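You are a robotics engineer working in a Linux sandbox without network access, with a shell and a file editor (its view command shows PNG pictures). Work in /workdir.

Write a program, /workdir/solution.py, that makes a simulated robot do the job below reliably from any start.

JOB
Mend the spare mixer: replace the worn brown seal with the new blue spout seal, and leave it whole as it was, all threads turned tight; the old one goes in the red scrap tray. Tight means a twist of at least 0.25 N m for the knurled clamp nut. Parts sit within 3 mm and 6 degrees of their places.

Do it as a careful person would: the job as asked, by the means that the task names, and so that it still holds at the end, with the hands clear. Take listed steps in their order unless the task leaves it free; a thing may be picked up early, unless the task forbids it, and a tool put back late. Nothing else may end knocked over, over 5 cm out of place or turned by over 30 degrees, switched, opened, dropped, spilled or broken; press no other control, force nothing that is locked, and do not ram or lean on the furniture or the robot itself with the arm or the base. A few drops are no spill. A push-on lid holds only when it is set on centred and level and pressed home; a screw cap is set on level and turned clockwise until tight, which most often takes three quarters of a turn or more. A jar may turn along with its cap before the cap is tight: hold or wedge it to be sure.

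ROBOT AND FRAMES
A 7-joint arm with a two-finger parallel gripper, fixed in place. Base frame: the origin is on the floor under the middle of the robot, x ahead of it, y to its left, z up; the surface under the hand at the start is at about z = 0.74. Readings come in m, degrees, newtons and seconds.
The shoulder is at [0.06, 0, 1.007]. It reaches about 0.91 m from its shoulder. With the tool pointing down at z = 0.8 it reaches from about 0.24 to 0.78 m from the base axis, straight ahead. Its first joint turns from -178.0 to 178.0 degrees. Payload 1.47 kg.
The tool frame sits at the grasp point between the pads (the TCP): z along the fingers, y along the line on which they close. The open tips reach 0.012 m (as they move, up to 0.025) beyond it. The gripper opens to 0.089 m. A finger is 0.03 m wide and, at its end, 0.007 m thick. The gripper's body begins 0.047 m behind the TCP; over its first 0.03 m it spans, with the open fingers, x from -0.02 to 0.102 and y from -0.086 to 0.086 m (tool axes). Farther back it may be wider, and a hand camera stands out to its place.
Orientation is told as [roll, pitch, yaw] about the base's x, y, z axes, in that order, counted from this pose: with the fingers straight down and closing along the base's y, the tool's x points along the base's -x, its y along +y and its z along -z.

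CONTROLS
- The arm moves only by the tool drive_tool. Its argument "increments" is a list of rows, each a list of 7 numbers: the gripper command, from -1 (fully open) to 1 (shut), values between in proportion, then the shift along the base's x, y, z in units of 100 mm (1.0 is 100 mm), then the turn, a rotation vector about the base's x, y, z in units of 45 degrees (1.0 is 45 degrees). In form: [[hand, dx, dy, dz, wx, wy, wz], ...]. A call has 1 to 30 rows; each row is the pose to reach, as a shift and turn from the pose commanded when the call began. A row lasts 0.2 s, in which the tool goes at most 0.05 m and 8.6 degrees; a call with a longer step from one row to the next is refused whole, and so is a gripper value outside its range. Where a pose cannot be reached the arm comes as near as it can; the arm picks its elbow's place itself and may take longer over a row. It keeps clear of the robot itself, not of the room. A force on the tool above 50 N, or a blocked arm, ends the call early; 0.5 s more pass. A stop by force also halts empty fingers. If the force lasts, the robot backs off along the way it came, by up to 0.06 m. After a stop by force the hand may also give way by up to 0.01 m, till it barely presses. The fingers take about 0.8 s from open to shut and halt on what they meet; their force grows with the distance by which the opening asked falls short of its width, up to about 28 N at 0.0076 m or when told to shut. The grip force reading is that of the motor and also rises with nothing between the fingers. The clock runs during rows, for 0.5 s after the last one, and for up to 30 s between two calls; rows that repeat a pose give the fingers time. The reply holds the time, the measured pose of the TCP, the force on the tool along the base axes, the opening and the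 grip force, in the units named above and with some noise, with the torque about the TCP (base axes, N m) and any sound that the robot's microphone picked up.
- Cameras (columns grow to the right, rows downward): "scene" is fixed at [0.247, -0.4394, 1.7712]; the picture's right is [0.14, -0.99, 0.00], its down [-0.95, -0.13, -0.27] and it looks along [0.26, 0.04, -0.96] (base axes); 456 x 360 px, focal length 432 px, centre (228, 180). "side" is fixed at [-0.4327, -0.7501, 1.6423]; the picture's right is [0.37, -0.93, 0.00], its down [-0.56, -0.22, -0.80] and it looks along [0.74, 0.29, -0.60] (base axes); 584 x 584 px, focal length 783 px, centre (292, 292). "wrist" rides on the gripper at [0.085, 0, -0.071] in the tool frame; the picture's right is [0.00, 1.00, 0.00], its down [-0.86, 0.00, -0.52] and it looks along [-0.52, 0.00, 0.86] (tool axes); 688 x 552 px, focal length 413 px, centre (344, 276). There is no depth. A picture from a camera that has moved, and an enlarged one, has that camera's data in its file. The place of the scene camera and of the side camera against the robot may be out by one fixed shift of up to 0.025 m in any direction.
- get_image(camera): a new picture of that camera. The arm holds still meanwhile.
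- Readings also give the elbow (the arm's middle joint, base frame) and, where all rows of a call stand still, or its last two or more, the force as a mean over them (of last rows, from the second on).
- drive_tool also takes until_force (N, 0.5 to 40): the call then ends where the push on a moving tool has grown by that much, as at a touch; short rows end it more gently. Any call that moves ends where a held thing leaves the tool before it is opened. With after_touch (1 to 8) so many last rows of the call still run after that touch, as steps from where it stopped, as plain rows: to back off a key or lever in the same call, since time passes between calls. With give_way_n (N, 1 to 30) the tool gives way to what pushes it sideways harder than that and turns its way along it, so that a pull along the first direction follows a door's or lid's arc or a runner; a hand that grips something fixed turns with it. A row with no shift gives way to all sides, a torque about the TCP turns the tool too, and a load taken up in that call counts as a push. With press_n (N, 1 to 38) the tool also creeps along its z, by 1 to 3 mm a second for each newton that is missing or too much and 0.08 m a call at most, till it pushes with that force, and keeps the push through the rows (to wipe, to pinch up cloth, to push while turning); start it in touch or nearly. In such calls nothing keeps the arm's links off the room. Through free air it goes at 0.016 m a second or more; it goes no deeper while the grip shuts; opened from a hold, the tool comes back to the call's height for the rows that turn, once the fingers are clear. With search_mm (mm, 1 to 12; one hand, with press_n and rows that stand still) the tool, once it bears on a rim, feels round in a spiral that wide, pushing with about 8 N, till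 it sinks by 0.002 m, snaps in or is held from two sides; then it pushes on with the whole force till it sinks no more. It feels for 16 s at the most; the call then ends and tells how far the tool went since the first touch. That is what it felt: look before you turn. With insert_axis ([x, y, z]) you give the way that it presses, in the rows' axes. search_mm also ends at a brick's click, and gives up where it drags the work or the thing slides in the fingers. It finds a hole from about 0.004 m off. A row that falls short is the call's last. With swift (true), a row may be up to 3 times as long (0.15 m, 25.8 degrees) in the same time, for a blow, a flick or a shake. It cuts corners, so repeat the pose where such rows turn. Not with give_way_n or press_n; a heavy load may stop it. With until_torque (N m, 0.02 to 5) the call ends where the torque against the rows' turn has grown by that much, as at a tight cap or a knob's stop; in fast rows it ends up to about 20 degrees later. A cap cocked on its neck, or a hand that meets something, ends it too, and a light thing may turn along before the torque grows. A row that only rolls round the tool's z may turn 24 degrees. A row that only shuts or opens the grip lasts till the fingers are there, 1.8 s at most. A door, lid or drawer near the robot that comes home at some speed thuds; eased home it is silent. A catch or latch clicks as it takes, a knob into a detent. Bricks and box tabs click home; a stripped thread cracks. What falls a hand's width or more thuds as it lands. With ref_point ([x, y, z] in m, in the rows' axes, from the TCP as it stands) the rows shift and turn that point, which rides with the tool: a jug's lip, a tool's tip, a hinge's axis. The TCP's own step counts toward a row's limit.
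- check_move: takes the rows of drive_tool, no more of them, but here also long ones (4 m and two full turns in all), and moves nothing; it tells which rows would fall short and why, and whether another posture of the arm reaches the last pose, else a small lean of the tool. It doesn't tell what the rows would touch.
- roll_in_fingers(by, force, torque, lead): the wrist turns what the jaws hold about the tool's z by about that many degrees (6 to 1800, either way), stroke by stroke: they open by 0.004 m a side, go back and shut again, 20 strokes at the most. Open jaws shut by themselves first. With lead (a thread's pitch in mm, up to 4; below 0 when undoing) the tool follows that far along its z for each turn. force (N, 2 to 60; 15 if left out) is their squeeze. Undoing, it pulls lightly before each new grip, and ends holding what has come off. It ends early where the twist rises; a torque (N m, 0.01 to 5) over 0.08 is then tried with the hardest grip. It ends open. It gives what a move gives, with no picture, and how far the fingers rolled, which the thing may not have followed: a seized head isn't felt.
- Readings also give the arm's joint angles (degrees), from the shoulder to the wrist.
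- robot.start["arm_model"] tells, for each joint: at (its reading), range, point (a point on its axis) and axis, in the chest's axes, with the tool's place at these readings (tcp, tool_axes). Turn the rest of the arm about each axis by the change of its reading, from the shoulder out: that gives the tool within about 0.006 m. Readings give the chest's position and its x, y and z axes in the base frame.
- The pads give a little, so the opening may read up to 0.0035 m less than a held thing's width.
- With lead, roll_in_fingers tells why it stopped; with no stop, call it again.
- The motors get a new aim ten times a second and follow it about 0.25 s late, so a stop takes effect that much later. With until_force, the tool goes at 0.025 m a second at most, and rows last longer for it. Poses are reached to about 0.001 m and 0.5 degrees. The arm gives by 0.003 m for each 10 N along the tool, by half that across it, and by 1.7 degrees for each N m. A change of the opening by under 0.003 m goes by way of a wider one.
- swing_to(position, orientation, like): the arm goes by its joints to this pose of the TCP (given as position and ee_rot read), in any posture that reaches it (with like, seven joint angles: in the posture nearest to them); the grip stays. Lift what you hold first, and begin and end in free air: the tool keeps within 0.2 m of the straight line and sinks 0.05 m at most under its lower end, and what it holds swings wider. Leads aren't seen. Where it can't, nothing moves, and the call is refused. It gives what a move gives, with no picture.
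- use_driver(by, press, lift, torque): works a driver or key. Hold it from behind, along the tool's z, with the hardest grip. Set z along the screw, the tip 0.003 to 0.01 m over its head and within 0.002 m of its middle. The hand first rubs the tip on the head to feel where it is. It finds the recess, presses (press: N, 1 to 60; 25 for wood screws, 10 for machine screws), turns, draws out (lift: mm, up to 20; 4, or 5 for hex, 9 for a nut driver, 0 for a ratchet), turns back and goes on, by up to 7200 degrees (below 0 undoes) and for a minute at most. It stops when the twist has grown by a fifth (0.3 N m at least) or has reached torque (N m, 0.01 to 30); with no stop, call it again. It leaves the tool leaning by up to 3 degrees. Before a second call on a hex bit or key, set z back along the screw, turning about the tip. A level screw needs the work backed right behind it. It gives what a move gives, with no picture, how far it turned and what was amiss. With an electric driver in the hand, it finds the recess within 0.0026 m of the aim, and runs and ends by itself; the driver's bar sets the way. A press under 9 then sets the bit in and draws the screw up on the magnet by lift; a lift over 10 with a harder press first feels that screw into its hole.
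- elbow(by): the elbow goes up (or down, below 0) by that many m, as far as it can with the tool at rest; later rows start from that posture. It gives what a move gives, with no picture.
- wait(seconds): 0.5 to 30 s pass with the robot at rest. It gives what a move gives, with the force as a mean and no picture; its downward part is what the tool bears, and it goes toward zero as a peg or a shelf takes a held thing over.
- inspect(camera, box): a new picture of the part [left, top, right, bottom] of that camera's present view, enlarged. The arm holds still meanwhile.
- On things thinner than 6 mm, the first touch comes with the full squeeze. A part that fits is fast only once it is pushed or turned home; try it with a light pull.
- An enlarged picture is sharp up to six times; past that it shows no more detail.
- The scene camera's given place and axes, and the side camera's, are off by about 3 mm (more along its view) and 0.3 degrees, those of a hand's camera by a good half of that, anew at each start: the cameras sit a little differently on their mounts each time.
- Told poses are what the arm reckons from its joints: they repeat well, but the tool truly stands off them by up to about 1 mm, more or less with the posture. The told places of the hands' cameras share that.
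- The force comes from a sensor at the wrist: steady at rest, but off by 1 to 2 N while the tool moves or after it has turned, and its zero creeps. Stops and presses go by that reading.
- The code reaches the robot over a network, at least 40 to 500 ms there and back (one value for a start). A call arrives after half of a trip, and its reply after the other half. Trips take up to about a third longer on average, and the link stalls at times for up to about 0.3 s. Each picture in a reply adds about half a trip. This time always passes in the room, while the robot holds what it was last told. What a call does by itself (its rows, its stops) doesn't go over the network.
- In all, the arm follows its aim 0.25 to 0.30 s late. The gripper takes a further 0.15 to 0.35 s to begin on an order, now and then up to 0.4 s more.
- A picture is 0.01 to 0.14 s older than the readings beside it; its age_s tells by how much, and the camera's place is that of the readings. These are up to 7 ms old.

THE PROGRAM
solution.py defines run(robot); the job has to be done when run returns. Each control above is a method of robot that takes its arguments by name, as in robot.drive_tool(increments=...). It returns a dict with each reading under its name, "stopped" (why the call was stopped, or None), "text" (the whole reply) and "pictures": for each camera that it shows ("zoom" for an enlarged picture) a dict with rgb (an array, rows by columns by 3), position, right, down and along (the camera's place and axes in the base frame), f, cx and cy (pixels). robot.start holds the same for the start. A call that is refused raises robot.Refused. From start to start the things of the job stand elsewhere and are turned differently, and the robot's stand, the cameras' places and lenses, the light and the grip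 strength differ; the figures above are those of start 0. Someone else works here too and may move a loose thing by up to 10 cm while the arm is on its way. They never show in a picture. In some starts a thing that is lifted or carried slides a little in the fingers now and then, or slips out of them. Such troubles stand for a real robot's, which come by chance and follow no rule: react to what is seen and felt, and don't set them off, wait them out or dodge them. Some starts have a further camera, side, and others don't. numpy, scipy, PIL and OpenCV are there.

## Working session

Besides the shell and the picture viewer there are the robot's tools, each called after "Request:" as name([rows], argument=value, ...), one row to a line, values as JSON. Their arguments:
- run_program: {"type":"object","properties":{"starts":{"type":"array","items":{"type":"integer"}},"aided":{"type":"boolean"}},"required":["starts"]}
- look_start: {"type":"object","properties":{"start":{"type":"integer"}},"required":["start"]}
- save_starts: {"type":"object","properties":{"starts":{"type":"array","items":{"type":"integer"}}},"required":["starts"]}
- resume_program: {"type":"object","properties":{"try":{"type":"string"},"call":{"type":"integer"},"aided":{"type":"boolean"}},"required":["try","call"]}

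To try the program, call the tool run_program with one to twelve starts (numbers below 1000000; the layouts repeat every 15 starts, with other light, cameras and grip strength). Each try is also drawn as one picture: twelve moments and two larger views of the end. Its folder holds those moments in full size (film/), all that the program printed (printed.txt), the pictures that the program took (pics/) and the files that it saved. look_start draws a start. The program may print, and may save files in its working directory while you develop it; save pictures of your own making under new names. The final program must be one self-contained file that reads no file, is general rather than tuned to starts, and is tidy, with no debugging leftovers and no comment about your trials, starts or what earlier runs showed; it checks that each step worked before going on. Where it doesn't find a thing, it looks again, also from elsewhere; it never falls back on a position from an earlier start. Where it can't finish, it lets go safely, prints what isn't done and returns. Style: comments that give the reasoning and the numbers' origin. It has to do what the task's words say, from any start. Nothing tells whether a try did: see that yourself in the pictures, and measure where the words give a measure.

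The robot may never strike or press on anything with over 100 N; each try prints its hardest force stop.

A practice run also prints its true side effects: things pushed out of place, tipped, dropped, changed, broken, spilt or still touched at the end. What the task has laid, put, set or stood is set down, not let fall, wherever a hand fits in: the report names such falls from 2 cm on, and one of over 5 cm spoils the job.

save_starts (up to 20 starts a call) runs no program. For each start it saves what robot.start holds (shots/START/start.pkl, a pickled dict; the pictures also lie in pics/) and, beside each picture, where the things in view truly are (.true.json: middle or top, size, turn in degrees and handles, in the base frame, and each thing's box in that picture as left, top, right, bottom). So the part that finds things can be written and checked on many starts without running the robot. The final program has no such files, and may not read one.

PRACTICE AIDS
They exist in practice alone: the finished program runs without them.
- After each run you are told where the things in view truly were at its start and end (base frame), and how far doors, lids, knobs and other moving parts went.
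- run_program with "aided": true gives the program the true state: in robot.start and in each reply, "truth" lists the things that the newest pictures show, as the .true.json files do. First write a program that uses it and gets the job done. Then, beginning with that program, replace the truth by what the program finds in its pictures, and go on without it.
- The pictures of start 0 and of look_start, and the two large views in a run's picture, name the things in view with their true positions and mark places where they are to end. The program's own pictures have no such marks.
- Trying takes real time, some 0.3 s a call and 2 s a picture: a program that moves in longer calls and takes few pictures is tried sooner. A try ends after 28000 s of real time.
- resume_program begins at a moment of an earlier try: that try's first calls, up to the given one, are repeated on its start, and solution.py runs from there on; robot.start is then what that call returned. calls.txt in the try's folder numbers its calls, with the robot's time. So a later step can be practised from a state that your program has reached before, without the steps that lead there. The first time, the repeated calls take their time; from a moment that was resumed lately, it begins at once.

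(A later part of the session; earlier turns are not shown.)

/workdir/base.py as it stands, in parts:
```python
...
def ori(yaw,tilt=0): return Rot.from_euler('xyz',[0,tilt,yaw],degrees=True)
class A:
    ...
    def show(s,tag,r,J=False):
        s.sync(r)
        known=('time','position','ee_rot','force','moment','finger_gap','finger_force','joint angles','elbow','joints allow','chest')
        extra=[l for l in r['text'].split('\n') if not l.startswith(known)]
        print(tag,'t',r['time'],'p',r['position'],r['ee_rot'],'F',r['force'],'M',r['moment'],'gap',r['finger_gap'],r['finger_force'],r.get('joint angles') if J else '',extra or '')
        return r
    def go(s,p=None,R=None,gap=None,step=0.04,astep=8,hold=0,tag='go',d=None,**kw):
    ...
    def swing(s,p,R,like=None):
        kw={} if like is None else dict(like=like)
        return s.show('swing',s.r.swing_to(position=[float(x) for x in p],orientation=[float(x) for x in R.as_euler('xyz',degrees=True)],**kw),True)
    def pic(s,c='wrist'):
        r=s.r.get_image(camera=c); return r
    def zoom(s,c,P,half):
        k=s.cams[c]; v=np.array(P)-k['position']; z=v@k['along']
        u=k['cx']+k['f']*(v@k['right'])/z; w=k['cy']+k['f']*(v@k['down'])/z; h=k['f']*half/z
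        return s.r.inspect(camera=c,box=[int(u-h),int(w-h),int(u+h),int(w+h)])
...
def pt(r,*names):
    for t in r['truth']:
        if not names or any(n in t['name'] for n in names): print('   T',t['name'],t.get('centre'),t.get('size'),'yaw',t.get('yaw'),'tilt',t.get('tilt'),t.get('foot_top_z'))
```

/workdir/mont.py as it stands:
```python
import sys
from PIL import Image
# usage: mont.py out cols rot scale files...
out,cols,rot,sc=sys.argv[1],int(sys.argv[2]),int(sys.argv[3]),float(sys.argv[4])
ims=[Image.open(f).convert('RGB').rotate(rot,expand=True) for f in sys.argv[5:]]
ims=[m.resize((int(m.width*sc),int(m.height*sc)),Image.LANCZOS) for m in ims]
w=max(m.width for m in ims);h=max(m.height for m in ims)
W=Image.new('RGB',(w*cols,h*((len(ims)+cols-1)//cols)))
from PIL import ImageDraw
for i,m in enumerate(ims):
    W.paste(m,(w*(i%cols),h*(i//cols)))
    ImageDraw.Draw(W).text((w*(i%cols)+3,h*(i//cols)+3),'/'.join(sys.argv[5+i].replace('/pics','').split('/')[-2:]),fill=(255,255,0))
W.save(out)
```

View /workdir/pics/a.png

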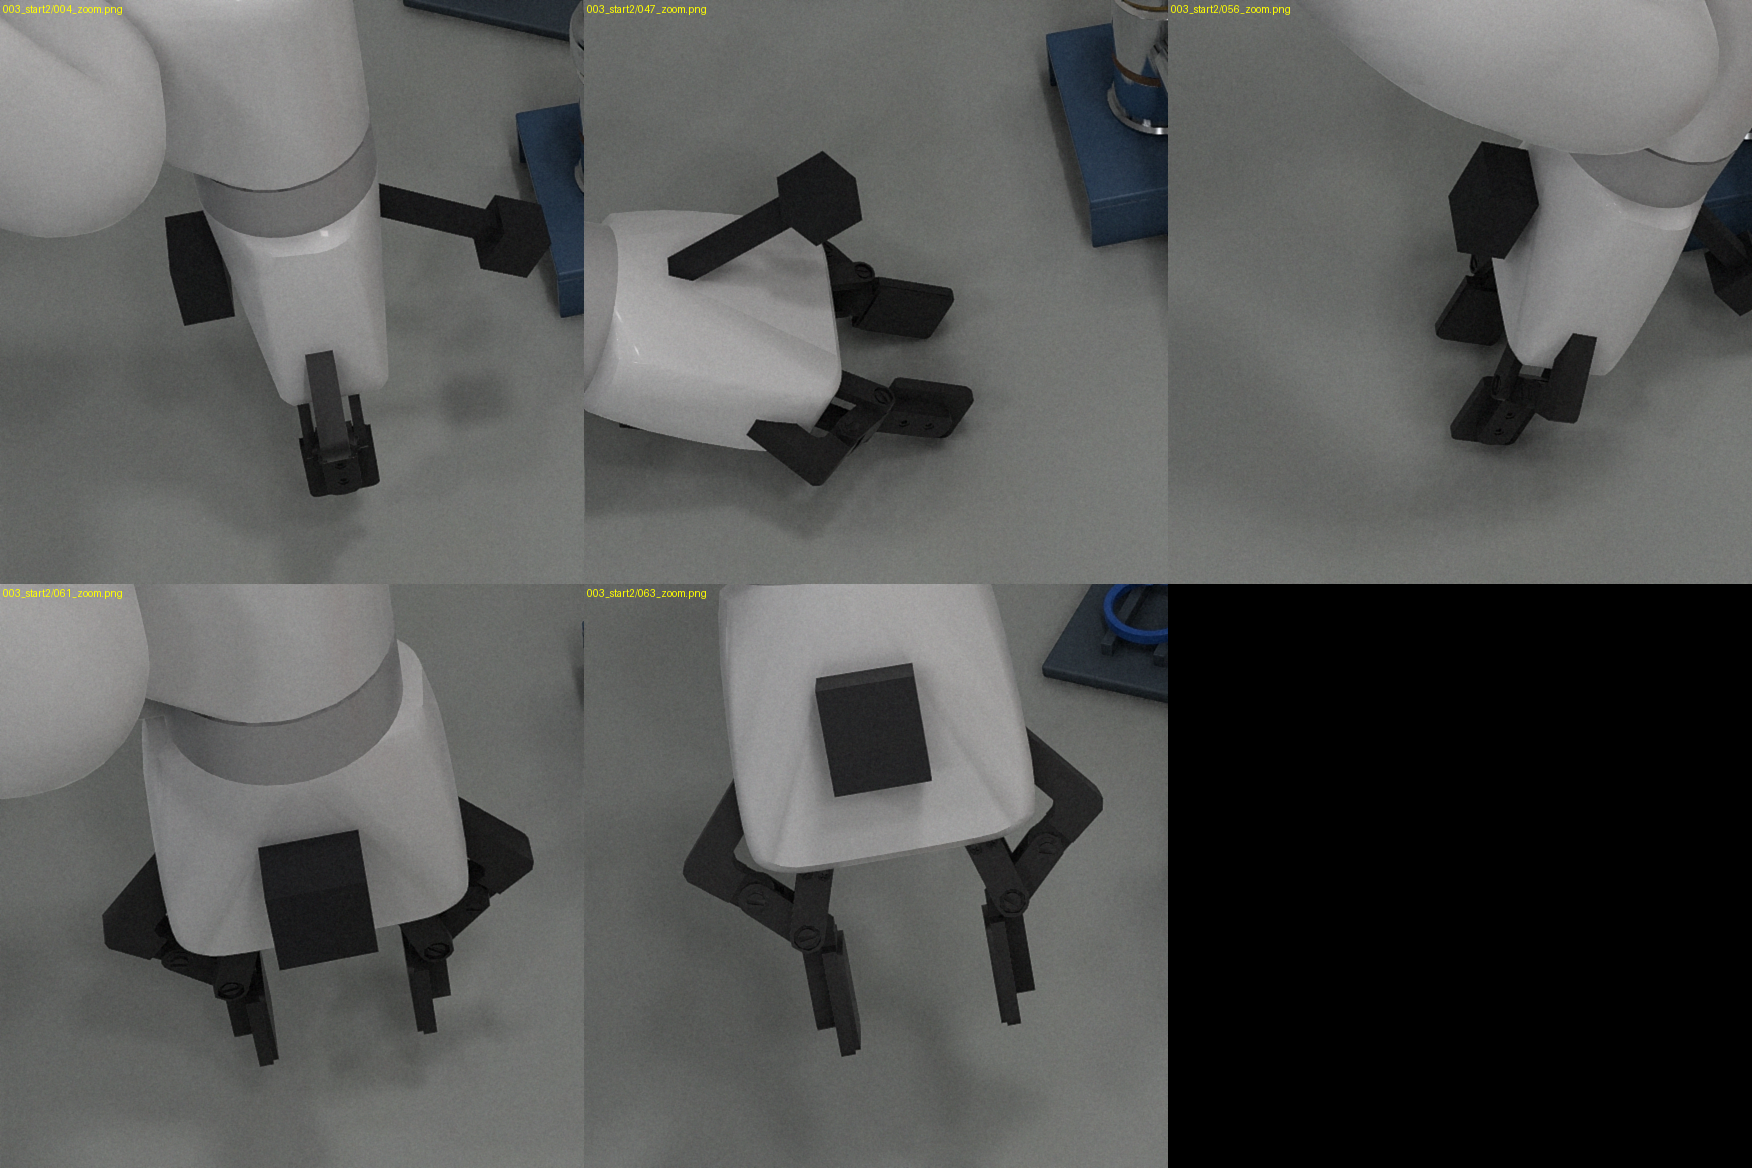

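View /workdir/pics/b.png

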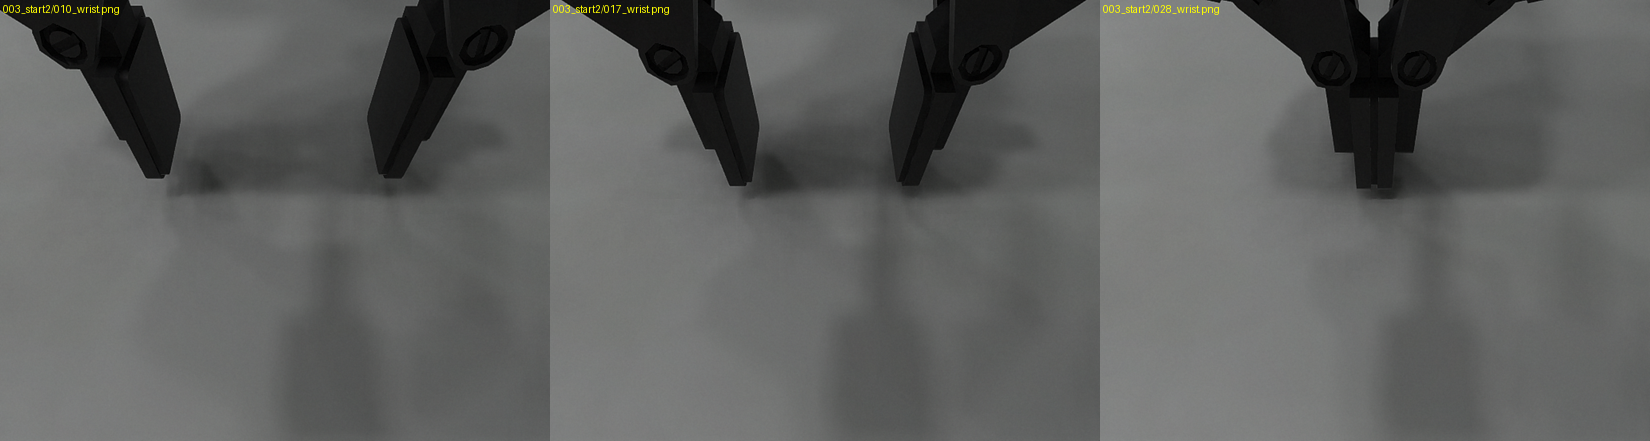

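```bash
cd /workdir; python3 - <<'E'
s=open('base.py').read()
s=s.replace("extra=[l for l in r['text'].split('\\n') if not l.startswith(known)]","extra=[l.replace(\"the force on the tool changed by as much as was asked; the commanded pose now lies on the row's line, as far along as the tool got\",'touch') for l in r['text'].split('\\n') if not l.startswith(known)]")
s+='''
def tip(gap): return float(np.interp(gap,[0,.02,.04,.05,.06,.07,.089],[.025,.0253,.024,.0228,.021,.0187,.012]))
'''
open('base.py','w').write(s)
E
cat base.py > solution.py; cat >> solution.py <<'E'
def run(robot):
    a=A(robot); M=np.array([0.67,0.12,0])
    Z=lambda z:np.array([0,0,z])
    a.swing(M+Z(1.0),ori(-90),[10,30,0,90,0,90,-90])
    a.go(M+Z(0.897+tip(.04)),ori(-90),gap=0.06)
    a.pic()
    a.go(gap=0,hold=3,tag='grip')
    a.pic()
    for i in range(6): a.go(d=Z(0.004),step=0.002,tag='pull')
    a.go(M+Z(0.97),ori(-90))
    pt(a.pic(),'handle','dome','cart')
    a.zoom('side',M+Z(0.9),0.07)
    a.go([0.5,-0.05,0.97],ori(-90))
    a.go([0.5,-0.05,0.78],ori(-90))
    a.go(d=Z(-0.03),step=0.002,until_force=3,tag='set')
    a.go(gap=0.06,hold=3,tag='open')
    a.go(d=Z(0.06))
    pt(a.pic(),'handle','dome','cart')
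    a.zoom('side',[0.5,-0.05,0.76],0.08)
    a.go([0.5,0.12,0.97],ori(-90))
    a.go(M+Z(0.97),ori(-90),gap=0.075)
    a.pic()
    a.go(M+Z(0.871+tip(.055)),ori(-90))
    a.go(gap=0,hold=3,tag='grip')
    a.pic()
    for i in range(4): a.go(d=Z(0.003),step=0.002,tag='pull',until_force=15)
    pt(a.pic(),'handle','dome','cart')
E
```

```text
(no output)
```

Request:
run_program(starts=[2], aided=true)

```text
start 2: the program ran to its end; ended at 46 s after 32 calls; force stops 0; side effects: mixer dome is still touched; picture: runs/004_start2/film.png
truly, at the start (base frame, m): blue spout seal middle [0.636, 0.338, 0.759], turned -121.0 degrees; swivel spout middle [0.67, 0.05, 0.847], turned 0.0 degrees; slide ring middle [0.67, 0.12, 0.86], turned 0.0 degrees; knurled clamp nut middle [0.67, 0.12, 0.874], turned 0.0 degrees; dome cover middle [0.67, 0.12, 0.88], turned 0.0 degrees; mixer handle middle [0.67, 0.087, 0.911], turned 0.0 degrees; worn brown seal middle [0.67, 0.12, 0.813], turned 0.0 degrees; mixer scrap top [0.765, -0.145, 0.744], turned -90.0 degrees
truly, at the end (base frame, m): blue spout seal middle [0.636, 0.338, 0.759], turned -121.0 degrees; swivel spout middle [0.67, 0.05, 0.847], turned 0.0 degrees; slide ring middle [0.67, 0.12, 0.86], turned 0.0 degrees; mixer cartridge middle [0.67, 0.12, 0.876], turned 0.0 degrees; knurled clamp nut middle [0.67, 0.12, 0.874], turned 0.0 degrees; dome cover middle [0.669, 0.12, 0.889], turned 0.0 degrees; mixer handle middle [0.5, -0.082, 0.757], turned 0.0 degrees; worn brown seal middle [0.67, 0.12, 0.813], turned 0.0 degrees; mixer scrap top [0.765, -0.145, 0.744], turned -90.0 degrees; mixer parts board middle [0.731, 0.337, 0.762], turned -121.0 degrees; red scrap tray middle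 [0.765, -0.145, 0.751], turned -90.0 degrees; mixer leaflet middle [1.063, 0.042, 0.873], turned -90.0 degrees; filter housing middle [0.675, -0.315, 0.805], turned -90.0 degrees
 yaw 0.0 tilt 0 [0.868, 0.892]
   T mixer handle [0.67, 0.088, 0.959] [0.04, 0.106, 0.034] yaw 1.0 tilt 0 [0.942, 0.976]
go t 22.6 p [0.4996, -0.0498, 0.9696] [-0.2, 0.0, -90.3] F [0.1, -0.3, -1.0] M [0.05, 0.03, -0.02] gap 0.0401 27.4  
go t 24.5 p [0.5009, -0.0498, 0.7804] [0.0, 0.1, -89.8] F [0.1, -0.2, -0.6] M [0.03, 0.01, -0.01] gap 0.0401 28.0  
set t 27.1 p [0.5004, -0.0498, 0.7672] [0.0, 0.1, -89.8] F [-0.6, -0.1, 0.1] M [0.01, -0.05, 0.0] gap 0.0401 27.7  ['stopped in row 9: touch']
open t 29.4 p [0.5004, -0.0498, 0.7672] [0.0, 0.1, -89.8] F [-0.1, 0.0, 0.0] M [0.0, -0.01, 0.0] gap 0.06 0.1  ['mean force: [-0.17, -0.01, -0.08]']
go t 30.6 p [0.4999, -0.0497, 0.827] [0.1, 0.0, -89.8] F [-0.3, 0.0, -0.4] M [0.0, -0.03, -0.01] gap 0.06 0.1  
   T mixer cartridge [0.67, 0.12, 0.876] [0.025, 0.025, 0.064] yaw 0.0 tilt 0 [0.844, 0.908]
   T dome cover [0.67, 0.12, 0.88] [0.055, 0.055, 0.024] yaw 0.0 tilt 0 [0.868, 0.892]
   T mixer handle [0.5, -0.082, 0.757] [0.04, 0.106, 0.034] yaw 0.0 tilt 0 [0.74, 0.774]
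   T orange ceramic cartridge [0.675, -0.41, 0.788] [0.04, 0.04, 0.096] yaw -90.0 tilt 0 [0.74, 0.836]
   T white sediment cartridge [0.765, -0.41, 0.788] [0.04, 0.04, 0.096] yaw -90.0 tilt 0 [0.74, 0.836]
go t 33.5 p [0.4999, 0.1196, 0.9699] [0.0, 0.0, -89.9] F [-0.2, 0.1, -0.3] M [-0.02, -0.02, 0.0] gap 0.06 0.1  
go t 36.1 p [0.6713, 0.1198, 0.9714] [0.1, 0.1, -90.4] F [-0.3, -0.1, -0.3] M [0.01, -0.03, 0.0] gap 0.0751 0.1  
go t 37.8 p [0.6694, 0.1202, 0.8933] [-0.1, 0.1, -89.8] F [-0.1, -0.1, 0.4] M [0.01, 0.0, 0.0] gap 0.0751 0.0  
grip t 39.8 p [0.6699, 0.1202, 0.8929] [0.1, 0.1, -89.9] F [3.4, 0.2, 0.0] M [0.01, -0.02, 0.0] gap 0.0547 27.7  ['mean force: [2.18, 0.22, -0.04]', 'heard: pop']
pull t 41.5 p [0.6702, 0.1203, 0.8935] [-0.1, 0.1, -89.9] F [2.8, 0.4, -2.8] M [0.01, -0.05, 0.0] gap 0.0547 27.6  ['heard: snap']
pull t 42.7 p [0.6702, 0.1202, 0.8996] [0.1, 0.1, -89.9] F [1.8, -0.1, 0.5] M [-0.01, -0.05, 0.0] gap 0.0547 27.8  ['heard: pop']
pull t 44.0 p [0.6702, 0.1202, 0.8996] [-0.2, 0.1, -89.8] F [2.8, 0.0, -1.7] M [0.03, -0.01, 0.0] gap 0.0547 27.5  
pull t 45.2 p [0.6699, 0.1203, 0.902] [-0.2, 0.0, -89.8] F [3.5, 0.4, -2.4] M [-0.01, -0.02, -0.01] gap 0.0547 28.1  
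   T mixer cartridge [0.67, 0.12, 0.876] [0.025, 0.025, 0.064] yaw 0.0 tilt 0 [0.844, 0.908]
   T dome cover [0.669, 0.12, 0.889] [0.055, 0.055, 0.024] yaw 0.0 tilt 0 [0.877, 0.901]
   T mixer handle [0.5, -0.082, 0.757] [0.04, 0.106, 0.034] yaw 0.0 tilt 0 [0.74, 0.774]
```

```bash
cd /workdir; d=$(ls -d runs/* | tail -1); cut -c1-260 $d/printed.txt | head -24; python3 mont.py pics/a.png 3 0 0.85 $d/pics/*zoom.png $(ls $d/pics/*wrist.png | tail -n +2)
```

```text
swing t 5.2 p [0.6698, 0.1205, 1.0006] [-0.1, 0.1, -89.7] F [0.3, -0.3, 0.3] M [0.05, 0.05, -0.01] gap 0.0888 0.0 [9.1, 30.9, 3.0, 69.3, -1.5, 80.0, -78.3] 
go t 6.4 p [0.67, 0.119, 0.9213] [0.1, 0.0, -90.3] F [0.3, -0.2, 0.5] M [0.02, 0.05, -0.02] gap 0.06 0.1  
grip t 9.1 p [0.6704, 0.119, 0.9212] [0.2, -0.1, -90.3] F [0.0, -0.5, 2.6] M [0.08, 0.05, -0.01] gap 0.0401 27.7  ['mean force: [0.19, -0.48, 1.5]']
pull t 11.0 p [0.6703, 0.119, 0.9213] [0.1, -0.1, -90.3] F [2.2, 0.0, -5.0] M [0.08, -0.05, -0.01] gap 0.0401 28.3  
pull t 12.4 p [0.6707, 0.1194, 0.9304] [0.3, 0.0, -90.3] F [-2.3, -0.8, -0.6] M [0.04, 0.1, -0.01] gap 0.0401 27.6  ['heard: pop']
pull t 13.8 p [0.6706, 0.1193, 0.9327] [0.2, 0.0, -90.3] F [0.0, -0.5, -0.8] M [0.04, 0.0, -0.01] gap 0.0401 27.8  
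pull t 15.2 p [0.6704, 0.1196, 0.9361] [0.2, 0.0, -90.3] F [0.2, -0.3, -0.9] M [0.05, 0.03, -0.01] gap 0.0401 27.8  
pull t 16.7 p [0.6703, 0.1196, 0.9403] [0.2, 0.0, -90.3] F [0.2, -0.3, -1.0] M [0.05, 0.03, -0.01] gap 0.0401 27.4  
pull t 18.1 p [0.6701, 0.1195, 0.9448] [0.2, 0.0, -90.3] F [-0.3, -0.3, -1.0] M [0.05, -0.04, -0.01] gap 0.0401 27.4  
go t 19.3 p [0.6699, 0.12, 0.9697] [0.1, -0.1, -89.8] F [0.2, -0.4, -0.8] M [0.06, 0.02, -0.01] gap 0.0401 27.4  
   T mixer cartridge [0.67, 0.12, 0.876] [0.025, 0.025, 0.064] yaw 0.0 tilt 0 [0.844, 0.908]
   T dome cover [0.67, 0.12, 0.88] [0.055, 0.055, 0.024] yaw 0.0 tilt 0 [0.868, 0.892]
   T mixer handle [0.67, 0.088, 0.959] [0.04, 0.106, 0.034] yaw 1.0 tilt 0 [0.942, 0.976]
go t 22.6 p [0.4996, -0.0498, 0.9696] [-0.2, 0.0, -90.3] F [0.1, -0.3, -1.0] M [0.05, 0.03, -0.02] gap 0.0401 27.4  
go t 24.5 p [0.5009, -0.0498, 0.7804] [0.0, 0.1, -89.8] F [0.1, -0.2, -0.6] M [0.03, 0.01, -0.01] gap 0.0401 28.0  
set t 27.1 p [0.5004, -0.0498, 0.7672] [0.0, 0.1, -89.8] F [-0.6, -0.1, 0.1] M [0.01, -0.05, 0.0] gap 0.0401 27.7  ['stopped in row 9: touch']
open t 29.4 p [0.5004, -0.0498, 0.7672] [0.0, 0.1, -89.8] F [-0.1, 0.0, 0.0] M [0.0, -0.01, 0.0] gap 0.06 0.1  ['mean force: [-0.17, -0.01, -0.08]']
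go t 30.6 p [0.4999, -0.0497, 0.827] [0.1, 0.0, -89.8] F [-0.3, 0.0, -0.4] M [0.0, -0.03, -0.01] gap 0.06 0.1  
   T mixer cartridge [0.67, 0.12, 0.876] [0.025, 0.025, 0.064] yaw 0.0 tilt 0 [0.844, 0.908]
   T dome cover [0.67, 0.12, 0.88] [0.055, 0.055, 0.024] yaw 0.0 tilt 0 [0.868, 0.892]
   T mixer handle [0.5, -0.082, 0.757] [0.04, 0.106, 0.034] yaw 0.0 tilt 0 [0.74, 0.774]
   T orange ceramic cartridge [0.675, -0.41, 0.788] [0.04, 0.04, 0.096] yaw -90.0 tilt 0 [0.74, 0.836]
   T white sediment cartridge [0.765, -0.41, 0.788] [0.04, 0.04, 0.096] yaw -90.0 tilt 0 [0.74, 0.836]
go t 33.5 p [0.4999, 0.1196, 0.9699] [0.0, 0.0, -89.9] F [-0.2, 0.1, -0.3] M [-0.02, -0.02, 0.0] gap 0.06 0.1  
```

View /workdir/pics/a.png

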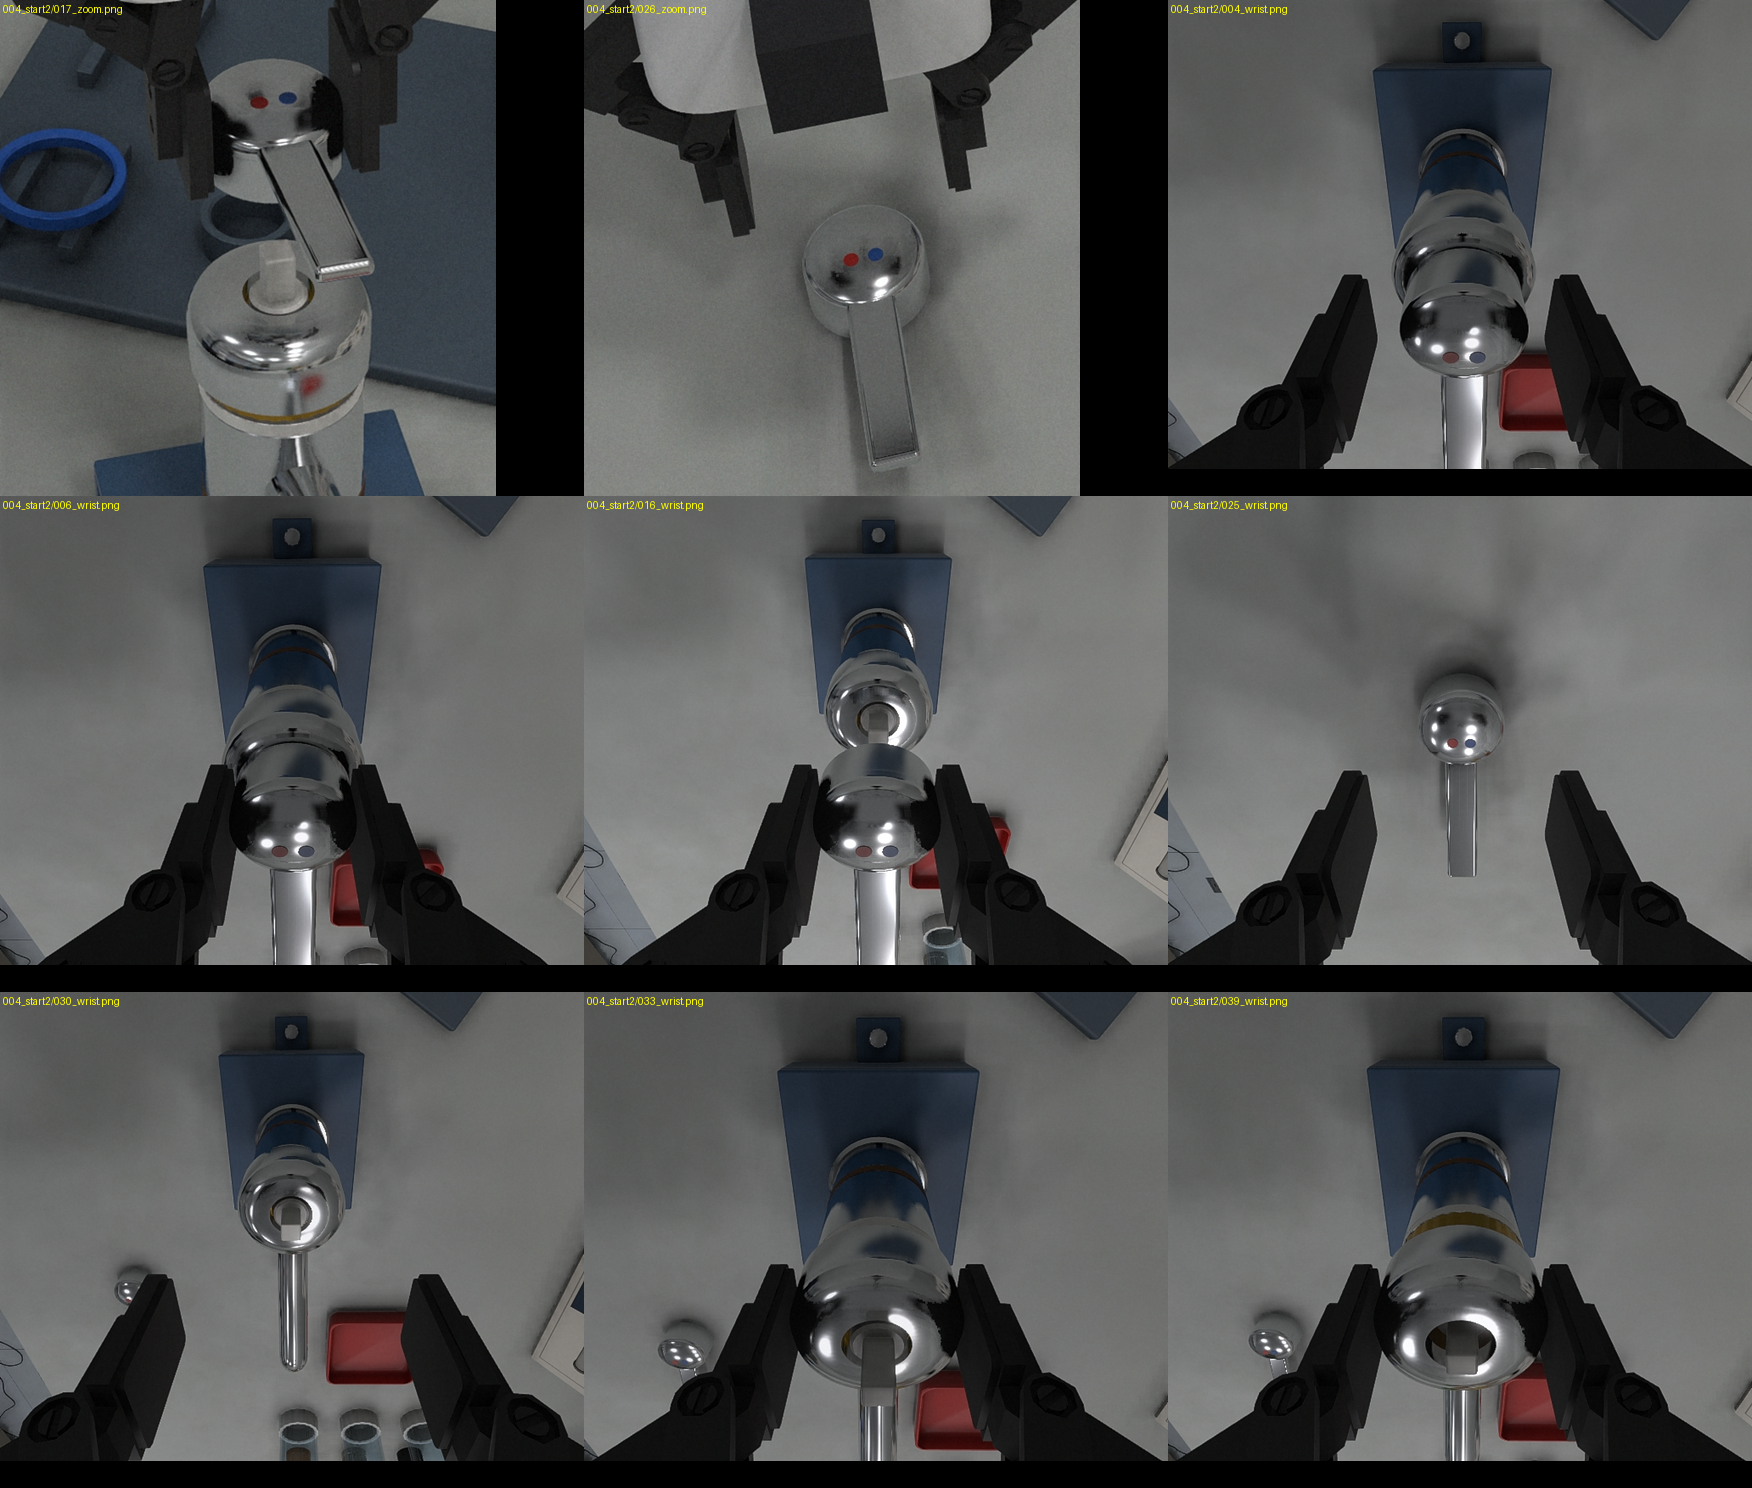

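```bash
cd /workdir; cat base.py > solution.py; cat >> solution.py <<'E'
def run(robot):
    a=A(robot); M=np.array([0.67,0.12,0])
    Z=lambda z:np.array([0,0,z])
    a.go(M+Z(0.95),ori(-90),step=0.005)
    a.pic()
    a.go([0.5,0.05,0.95],ori(-90),tag='')
    a.go([0.5,0.05,0.78],ori(-90),tag='')
    a.go(d=Z(-0.03),step=0.002,until_force=3,tag='set')
    a.go(gap=0.07,hold=3,tag='')
    a.go(d=Z(0.06),tag='')
    pt(a.pic(),'dome')
    a.go([0.5,0.12,0.97],ori(-90),tag='')
    a.go(M+Z(0.97),ori(180),gap=0.07,tag='')
    a.pic()
    a.go(M+Z(0.866+tip(.048)),ori(180))
    a.go(gap=0,hold=3,tag='grip')
    for i in range(3):
        r=a.show('roll',robot.roll_in_fingers(by=-720,force=30,lead=-1.5),True)
        pt(a.pic(),'nut')
        if r['finger_force']>3: break
E
```

```text
(no output)
```

Request:
resume_program(try="004_start2", call=32, aided=true)

```text
start 2: the program ran to its end; ended at 254 s after 19 calls; force stops 0; side effects: none; picture: runs/005_start2/film.png
truly, at the start (base frame, m): blue spout seal middle [0.636, 0.338, 0.759], turned -121.0 degrees; swivel spout middle [0.67, 0.05, 0.847], turned 0.0 degrees; slide ring middle [0.67, 0.12, 0.86], turned 0.0 degrees; knurled clamp nut middle [0.67, 0.12, 0.874], turned 0.0 degrees; dome cover middle [0.67, 0.12, 0.88], turned 0.0 degrees; mixer handle middle [0.67, 0.087, 0.911], turned 0.0 degrees; worn brown seal middle [0.67, 0.12, 0.813], turned 0.0 degrees; mixer scrap top [0.765, -0.145, 0.744], turned -90.0 degrees
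truly, at the end (base frame, m): blue spout seal middle [0.636, 0.338, 0.759], turned -121.0 degrees; swivel spout middle [0.67, 0.05, 0.846], turned 0.0 degrees; slide ring middle [0.67, 0.119, 0.86], turned 0.0 degrees; mixer cartridge middle [0.67, 0.12, 0.876], turned 1.0 degrees; knurled clamp nut middle [0.67, 0.12, 0.88], turned 172.0 degrees; dome cover middle [0.499, 0.049, 0.752], turned -1.0 degrees; mixer handle middle [0.5, -0.082, 0.757], turned 0.0 degrees; worn brown seal middle [0.67, 0.12, 0.813], turned 0.0 degrees; mixer scrap top [0.765, -0.145, 0.744], turned -90.0 degrees; mixer parts board middle [0.731, 0.337, 0.762], turned -121.0 degrees; red scrap tray middle [0.765, -0.145, 0.751], turned -90.0 degrees; mixer leaflet middle [1.063, 0.042, 0.873], turned -90.0 degrees; filter housing middle [0.675, -0.315, 0.805], turned -90.0 degrees
go t 49.3 p [0.6696, 0.1194, 0.9514] [0.0, 0.1, -89.9] F [0.0, 0.0, -0.2] M [0.0, 0.0, 0.0] gap 0.0547 28.0  
set t 56.3 p [0.5001, 0.0496, 0.7655] [0.0, 0.0, -90.3] F [-0.3, 0.1, 1.3] M [-0.02, 0.05, 0.0] gap 0.0547 27.5  ['stopped in row 10: touch']
   T dome cover [0.499, 0.049, 0.752] [0.055, 0.055, 0.024] yaw -1.0 tilt 0 [0.74, 0.764]
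go t 67.1 p [0.6699, 0.1197, 0.8887] [0.0, -0.1, 179.8] F [0.0, -0.2, -0.1] M [0.02, -0.01, 0.0] gap 0.0696 0.1  
grip t 69.4 p [0.6702, 0.1207, 0.8888] [-0.1, 0.0, 179.9] F [0.9, 2.4, 0.1] M [-0.1, -0.02, 0.04] gap 0.048 27.4  ['mean force: [0.48, 1.01, 0.02]']
roll t 123.5 p [0.6705, 0.1204, 0.8929] [0.3, -0.2, 1.0] F [0.0, 0.4, -0.4] M [-0.06, -0.02, 0.01] gap 0.072 0.1 [-12.9, 37.5, 33.0, 82.7, -21.1, 65.7, -157.8] ['mean force: [-0.17, 0.47, -0.46]', 'fingers rolled: -720.0', 'strokes: 5']
   T knurled clamp nut [0.67, 0.12, 0.877] [0.048, 0.048, 0.023] yaw -27.0 tilt 0 [0.865, 0.888]
roll t 188.9 p [0.6703, 0.1209, 0.8974] [-0.7, -0.4, 1.4] F [-0.1, 0.3, -0.6] M [-0.05, -0.02, 0.01] gap 0.0713 0.0 [-12.2, 37.0, 32.5, 82.5, -21.5, 66.3, -157.8] ['mean force: [-0.1, 0.3, -0.53]', 'fingers rolled: -720.0', 'strokes: 5']
   T knurled clamp nut [0.67, 0.12, 0.88] [0.048, 0.048, 0.023] yaw -28.0 tilt 0 [0.868, 0.891]
roll t 253.0 p [0.6704, 0.1206, 0.9001] [-0.2, -0.6, 1.6] F [0.1, 0.1, -0.2] M [-0.02, 0.01, 0.01] gap 0.0708 0.1 [-12.4, 36.6, 32.4, 82.7, -20.9, 66.1, -158.4] ['mean force: [0.08, 0.1, -0.24]', 'fingers rolled: -600.0', 'strokes: 6']
   T knurled clamp nut [0.67, 0.12, 0.88] [0.048, 0.048, 0.023] yaw 172.0 tilt 0 [0.868, 0.891]
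```

```bash
cd /workdir; tail -3 runs/005_start2/calls.txt; cat base.py > solution.py; cat >> solution.py <<'E'
def run(robot):
    a=A(robot); M=np.array([0.67,0.12,0])
    Z=lambda z:np.array([0,0,z])
    a.go(M+Z(0.872+tip(.048)),ori(-90),gap=0.07)
    a.go(gap=0,hold=3,tag='grip')
    for i in range(3): a.go(d=Z(0.003),step=0.002,tag='pull',until_force=10)
    pt(a.pic(),'nut','cart')
    r=a.go(M+Z(0.95),ori(-90),step=0.005,until_force=10)
    if r['stopped']: return
    pt(a.pic(),'nut','cart')
    a.zoom('side',M+Z(0.89),0.05)
    a.go([0.5,0.15,0.95],ori(-90),tag='')
    a.go([0.5,0.15,0.78],ori(-90),tag='')
    a.go(d=Z(-0.03),step=0.002,until_force=3,tag='set')
    a.go(gap=0.07,hold=3,tag='')
    a.go(d=Z(0.06),tag='')
    pt(a.pic(),'nut')
    a.go([0.5,0.12,0.97],ori(-90),tag='')
    a.go(M+Z(0.97),ori(-90),gap=0.06,tag='')
    a.pic()
    a.go(M+Z(0.8582+tip(.049)),ori(-90))
    a.go(M+Z(0.8582+tip(.049)),ori(-90))
    a.go(gap=0.044,hold=3,tag='grip')
    a.pic()
    for i in range(3): a.go(d=Z(0.003),step=0.002,tag='pull',until_force=10)
    r=a.go(M+Z(0.95),ori(-90),step=0.005,until_force=10)
    pt(a.pic(),'ring','swivel')
E
```

```text
49 189.2 s get_image
50 253.0 s roll_in_fingers
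51 253.3 s get_image
```

Request:
resume_program(try="005_start2", call=51, aided=true)

```text
start 2: the program ran to its end; ended at 294 s after 28 calls; force stops 0; side effects: mixer ring is still touched; picture: runs/006_start2/film.png
truly, at the start (base frame, m): blue spout seal middle [0.636, 0.338, 0.759], turned -121.0 degrees; swivel spout middle [0.67, 0.05, 0.847], turned 0.0 degrees; slide ring middle [0.67, 0.12, 0.86], turned 0.0 degrees; knurled clamp nut middle [0.67, 0.12, 0.874], turned 0.0 degrees; dome cover middle [0.67, 0.12, 0.88], turned 0.0 degrees; mixer handle middle [0.67, 0.087, 0.911], turned 0.0 degrees; worn brown seal middle [0.67, 0.12, 0.813], turned 0.0 degrees; mixer scrap top [0.765, -0.145, 0.744], turned -90.0 degrees
truly, at the end (base frame, m): blue spout seal middle [0.636, 0.338, 0.759], turned -121.0 degrees; swivel spout middle [0.67, 0.05, 0.846], turned 0.0 degrees; slide ring middle [0.669, 0.12, 0.93], turned 1.0 degrees; mixer cartridge middle [0.67, 0.12, 0.876], turned 1.0 degrees; knurled clamp nut middle [0.5, 0.15, 0.751], turned 171.0 degrees; dome cover middle [0.499, 0.049, 0.752], turned -1.0 degrees; mixer handle middle [0.5, -0.082, 0.757], turned 0.0 degrees; worn brown seal middle [0.67, 0.12, 0.813], turned 0.0 degrees; mixer scrap top [0.765, -0.145, 0.744], turned -90.0 degrees; mixer parts board middle [0.731, 0.337, 0.762], turned -121.0 degrees; red scrap tray middle [0.765, -0.145, 0.751], turned -90.0 degrees; mixer leaflet middle [1.063, 0.042, 0.873], turned -90.0 degrees
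go t 256.8 p [0.67, 0.1202, 0.8957] [-0.2, -0.2, -90.0] F [0.3, 0.1, -0.3] M [-0.02, 0.03, -0.01] gap 0.0701 0.1  
grip t 259.0 p [0.6705, 0.1202, 0.8957] [0.0, -0.1, -89.9] F [3.2, 0.3, -0.5] M [0.0, 0.05, 0.02] gap 0.0473 28.1  ['mean force: [2.36, 0.34, -0.33]']
pull t 260.3 p [0.67, 0.1201, 0.8964] [0.0, -0.1, -89.9] F [2.2, 0.1, -1.5] M [0.01, -0.06, -0.01] gap 0.0473 28.3  
pull t 261.5 p [0.6688, 0.1204, 0.9009] [-0.1, -0.2, -89.9] F [0.4, -0.4, -1.3] M [0.06, 0.06, -0.01] gap 0.0473 27.7  
pull t 262.7 p [0.67, 0.12, 0.9042] [0.0, -0.2, -90.0] F [-0.2, 0.3, -1.2] M [-0.05, -0.02, 0.0] gap 0.0473 27.9  
   T mixer cartridge [0.67, 0.12, 0.876] [0.025, 0.025, 0.064] yaw 1.0 tilt 0 [0.844, 0.908]
   T knurled clamp nut [0.669, 0.12, 0.888] [0.048, 0.048, 0.023] yaw 171.0 tilt 0 [0.877, 0.9]
go t 266.0 p [0.6695, 0.12, 0.9507] [-0.2, 0.1, -89.9] F [0.1, 0.0, -1.4] M [0.0, 0.02, 0.0] gap 0.0473 27.6  
   T mixer cartridge [0.67, 0.12, 0.876] [0.025, 0.025, 0.064] yaw 1.0 tilt 0 [0.844, 0.908]
   T knurled clamp nut [0.669, 0.12, 0.935] [0.048, 0.048, 0.023] yaw 172.0 tilt 0 [0.923, 0.946]
set t 273.6 p [0.5005, 0.1503, 0.767] [0.1, 0.2, -89.9] F [0.3, 0.3, 0.0] M [0.0, 0.03, 0.0] gap 0.0473 27.8  ['stopped in row 9: touch']
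   T knurled clamp nut [0.5, 0.15, 0.751] [0.048, 0.048, 0.023] yaw 171.0 tilt 0 [0.74, 0.763]
go t 282.9 p [0.6698, 0.1202, 0.881] [0.2, 0.2, -89.8] F [0.1, 0.3, 0.2] M [-0.04, 0.01, 0.0] gap 0.06 0.1  
go t 283.9 p [0.6709, 0.1199, 0.8807] [0.2, -0.3, -90.3] F [0.0, 0.1, 0.1] M [-0.01, 0.01, -0.01] gap 0.06 0.2  
grip t 285.9 p [0.6708, 0.12, 0.8809] [0.2, -0.3, -90.3] F [0.1, 0.2, 0.1] M [-0.01, 0.02, -0.01] gap 0.0487 18.4  ['mean force: [-0.06, 0.13, 0.12]']
pull t 287.6 p [0.6706, 0.1199, 0.8843] [0.2, -0.3, -90.3] F [0.1, -0.2, -0.2] M [0.03, 0.02, 0.0] gap 0.0487 18.8  
pull t 288.9 p [0.6706, 0.1198, 0.8874] [0.2, -0.3, -90.3] F [0.0, 0.0, -0.1] M [0.01, 0.0, 0.0] gap 0.0487 18.4  
pull t 290.1 p [0.6702, 0.1197, 0.8901] [0.2, -0.3, -90.3] F [-0.2, -0.1, -0.1] M [0.02, -0.03, 0.01] gap 0.0487 18.4  
go t 293.3 p [0.6698, 0.1201, 0.9508] [-0.1, 0.3, -89.8] F [-0.1, -0.2, 0.2] M [0.04, -0.01, 0.0] gap 0.0487 17.8  
   T swivel spout [0.67, 0.05, 0.846] [0.049, 0.189, 0.064] yaw 0.0 tilt 2 [0.811, 0.881]
   T slide ring [0.669, 0.12, 0.93] [0.049, 0.049, 0.005] yaw 1.0 tilt 2 [0.926, 0.933]
```

```bash
cd /workdir; d=$(ls -d runs/* | tail -1); ls $d/pics/*png; python3 mont.py pics/a.png 3 0 0.85 $d/pics/*zoom.png $(ls $d/pics/*wrist.png | tail -n 5)
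```

```text
runs/006_start2/pics/067_wrist.png
runs/006_start2/pics/073_wrist.png
runs/006_start2/pics/075_wrist.png
runs/006_start2/pics/076_side.png
runs/006_start2/pics/078_zoom.png
runs/006_start2/pics/084_wrist.png
runs/006_start2/pics/088_wrist.png
runs/006_start2/pics/092_wrist.png
runs/006_start2/pics/097_wrist.png
```

View /workdir/pics/a.png

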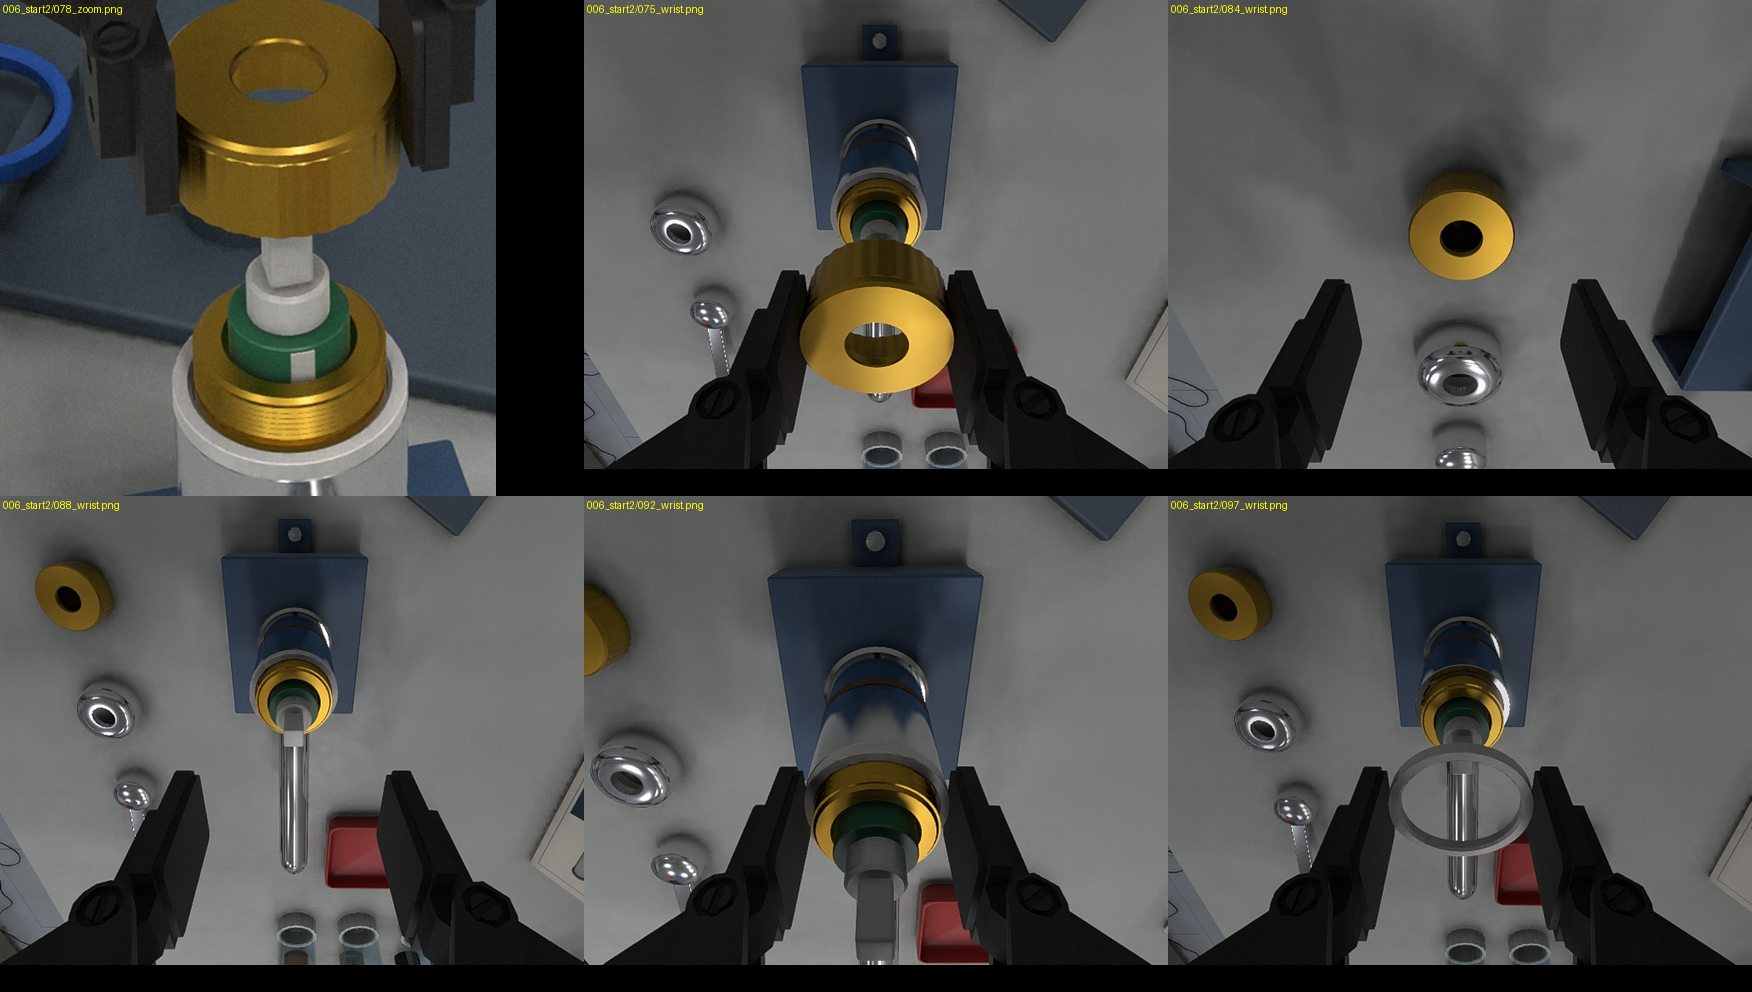

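```bash
cd /workdir; tail -1 runs/006_start2/calls.txt; cat base.py > solution.py; cat >> solution.py <<'E'
def run(robot):
    a=A(robot); M=np.array([0.67,0.12,0])
    Z=lambda z:np.array([0,0,z])
    a.go([0.5,0.25,0.95],ori(-90),tag='')
    a.go([0.5,0.25,0.775],ori(-90),tag='')
    a.go(d=Z(-0.03),step=0.002,until_force=3,tag='set')
    a.go(gap=0.07,hold=3,tag='')
    a.go(d=Z(0.06),tag='')
    pt(a.pic(),'ring')
    a.go([0.5,0.12,0.97],ori(-90),tag='')
    a.go(M+Z(0.97),ori(-90),gap=0.065,tag='')
    a.pic()
    a.go(M+Z(0.87),ori(-90))
    a.go(M+Z(0.83),ori(-90),step=0.002,until_force=3,tag='palm')
    a.go(d=Z(0.003))
    a.go(gap=0.0,hold=3,tag='grip')
    pt(a.pic(),'swivel','worn')
    for i in range(5): a.go(d=Z(0.012),step=0.002,tag='pull',until_force=20)
    pt(a.pic(),'swivel','worn')
    r=a.go(M+Z(0.97),ori(-90),step=0.005,until_force=10)
    pt(a.pic(),'swivel','worn')
    a.zoom('side',M+Z(0.89),0.1)
    a.go([0.41,0.12,0.97],ori(-90),tag='')
    a.go([0.41,0.12,0.81],ori(-90))
    pt(a.pic(),'swivel')
    a.go(d=Z(-0.04),step=0.002,until_force=4,tag='set')
    a.go(gap=0.065,hold=3,tag='open')
    a.go(d=Z(0.07),tag='')
    pt(a.pic(),'swivel')
    a.go(d=[0,0.1,0.07],tag='')
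    a.zoom('side',[0.41,0.06,0.76],0.1)
E
```

```text
79 293.6 s get_image
```

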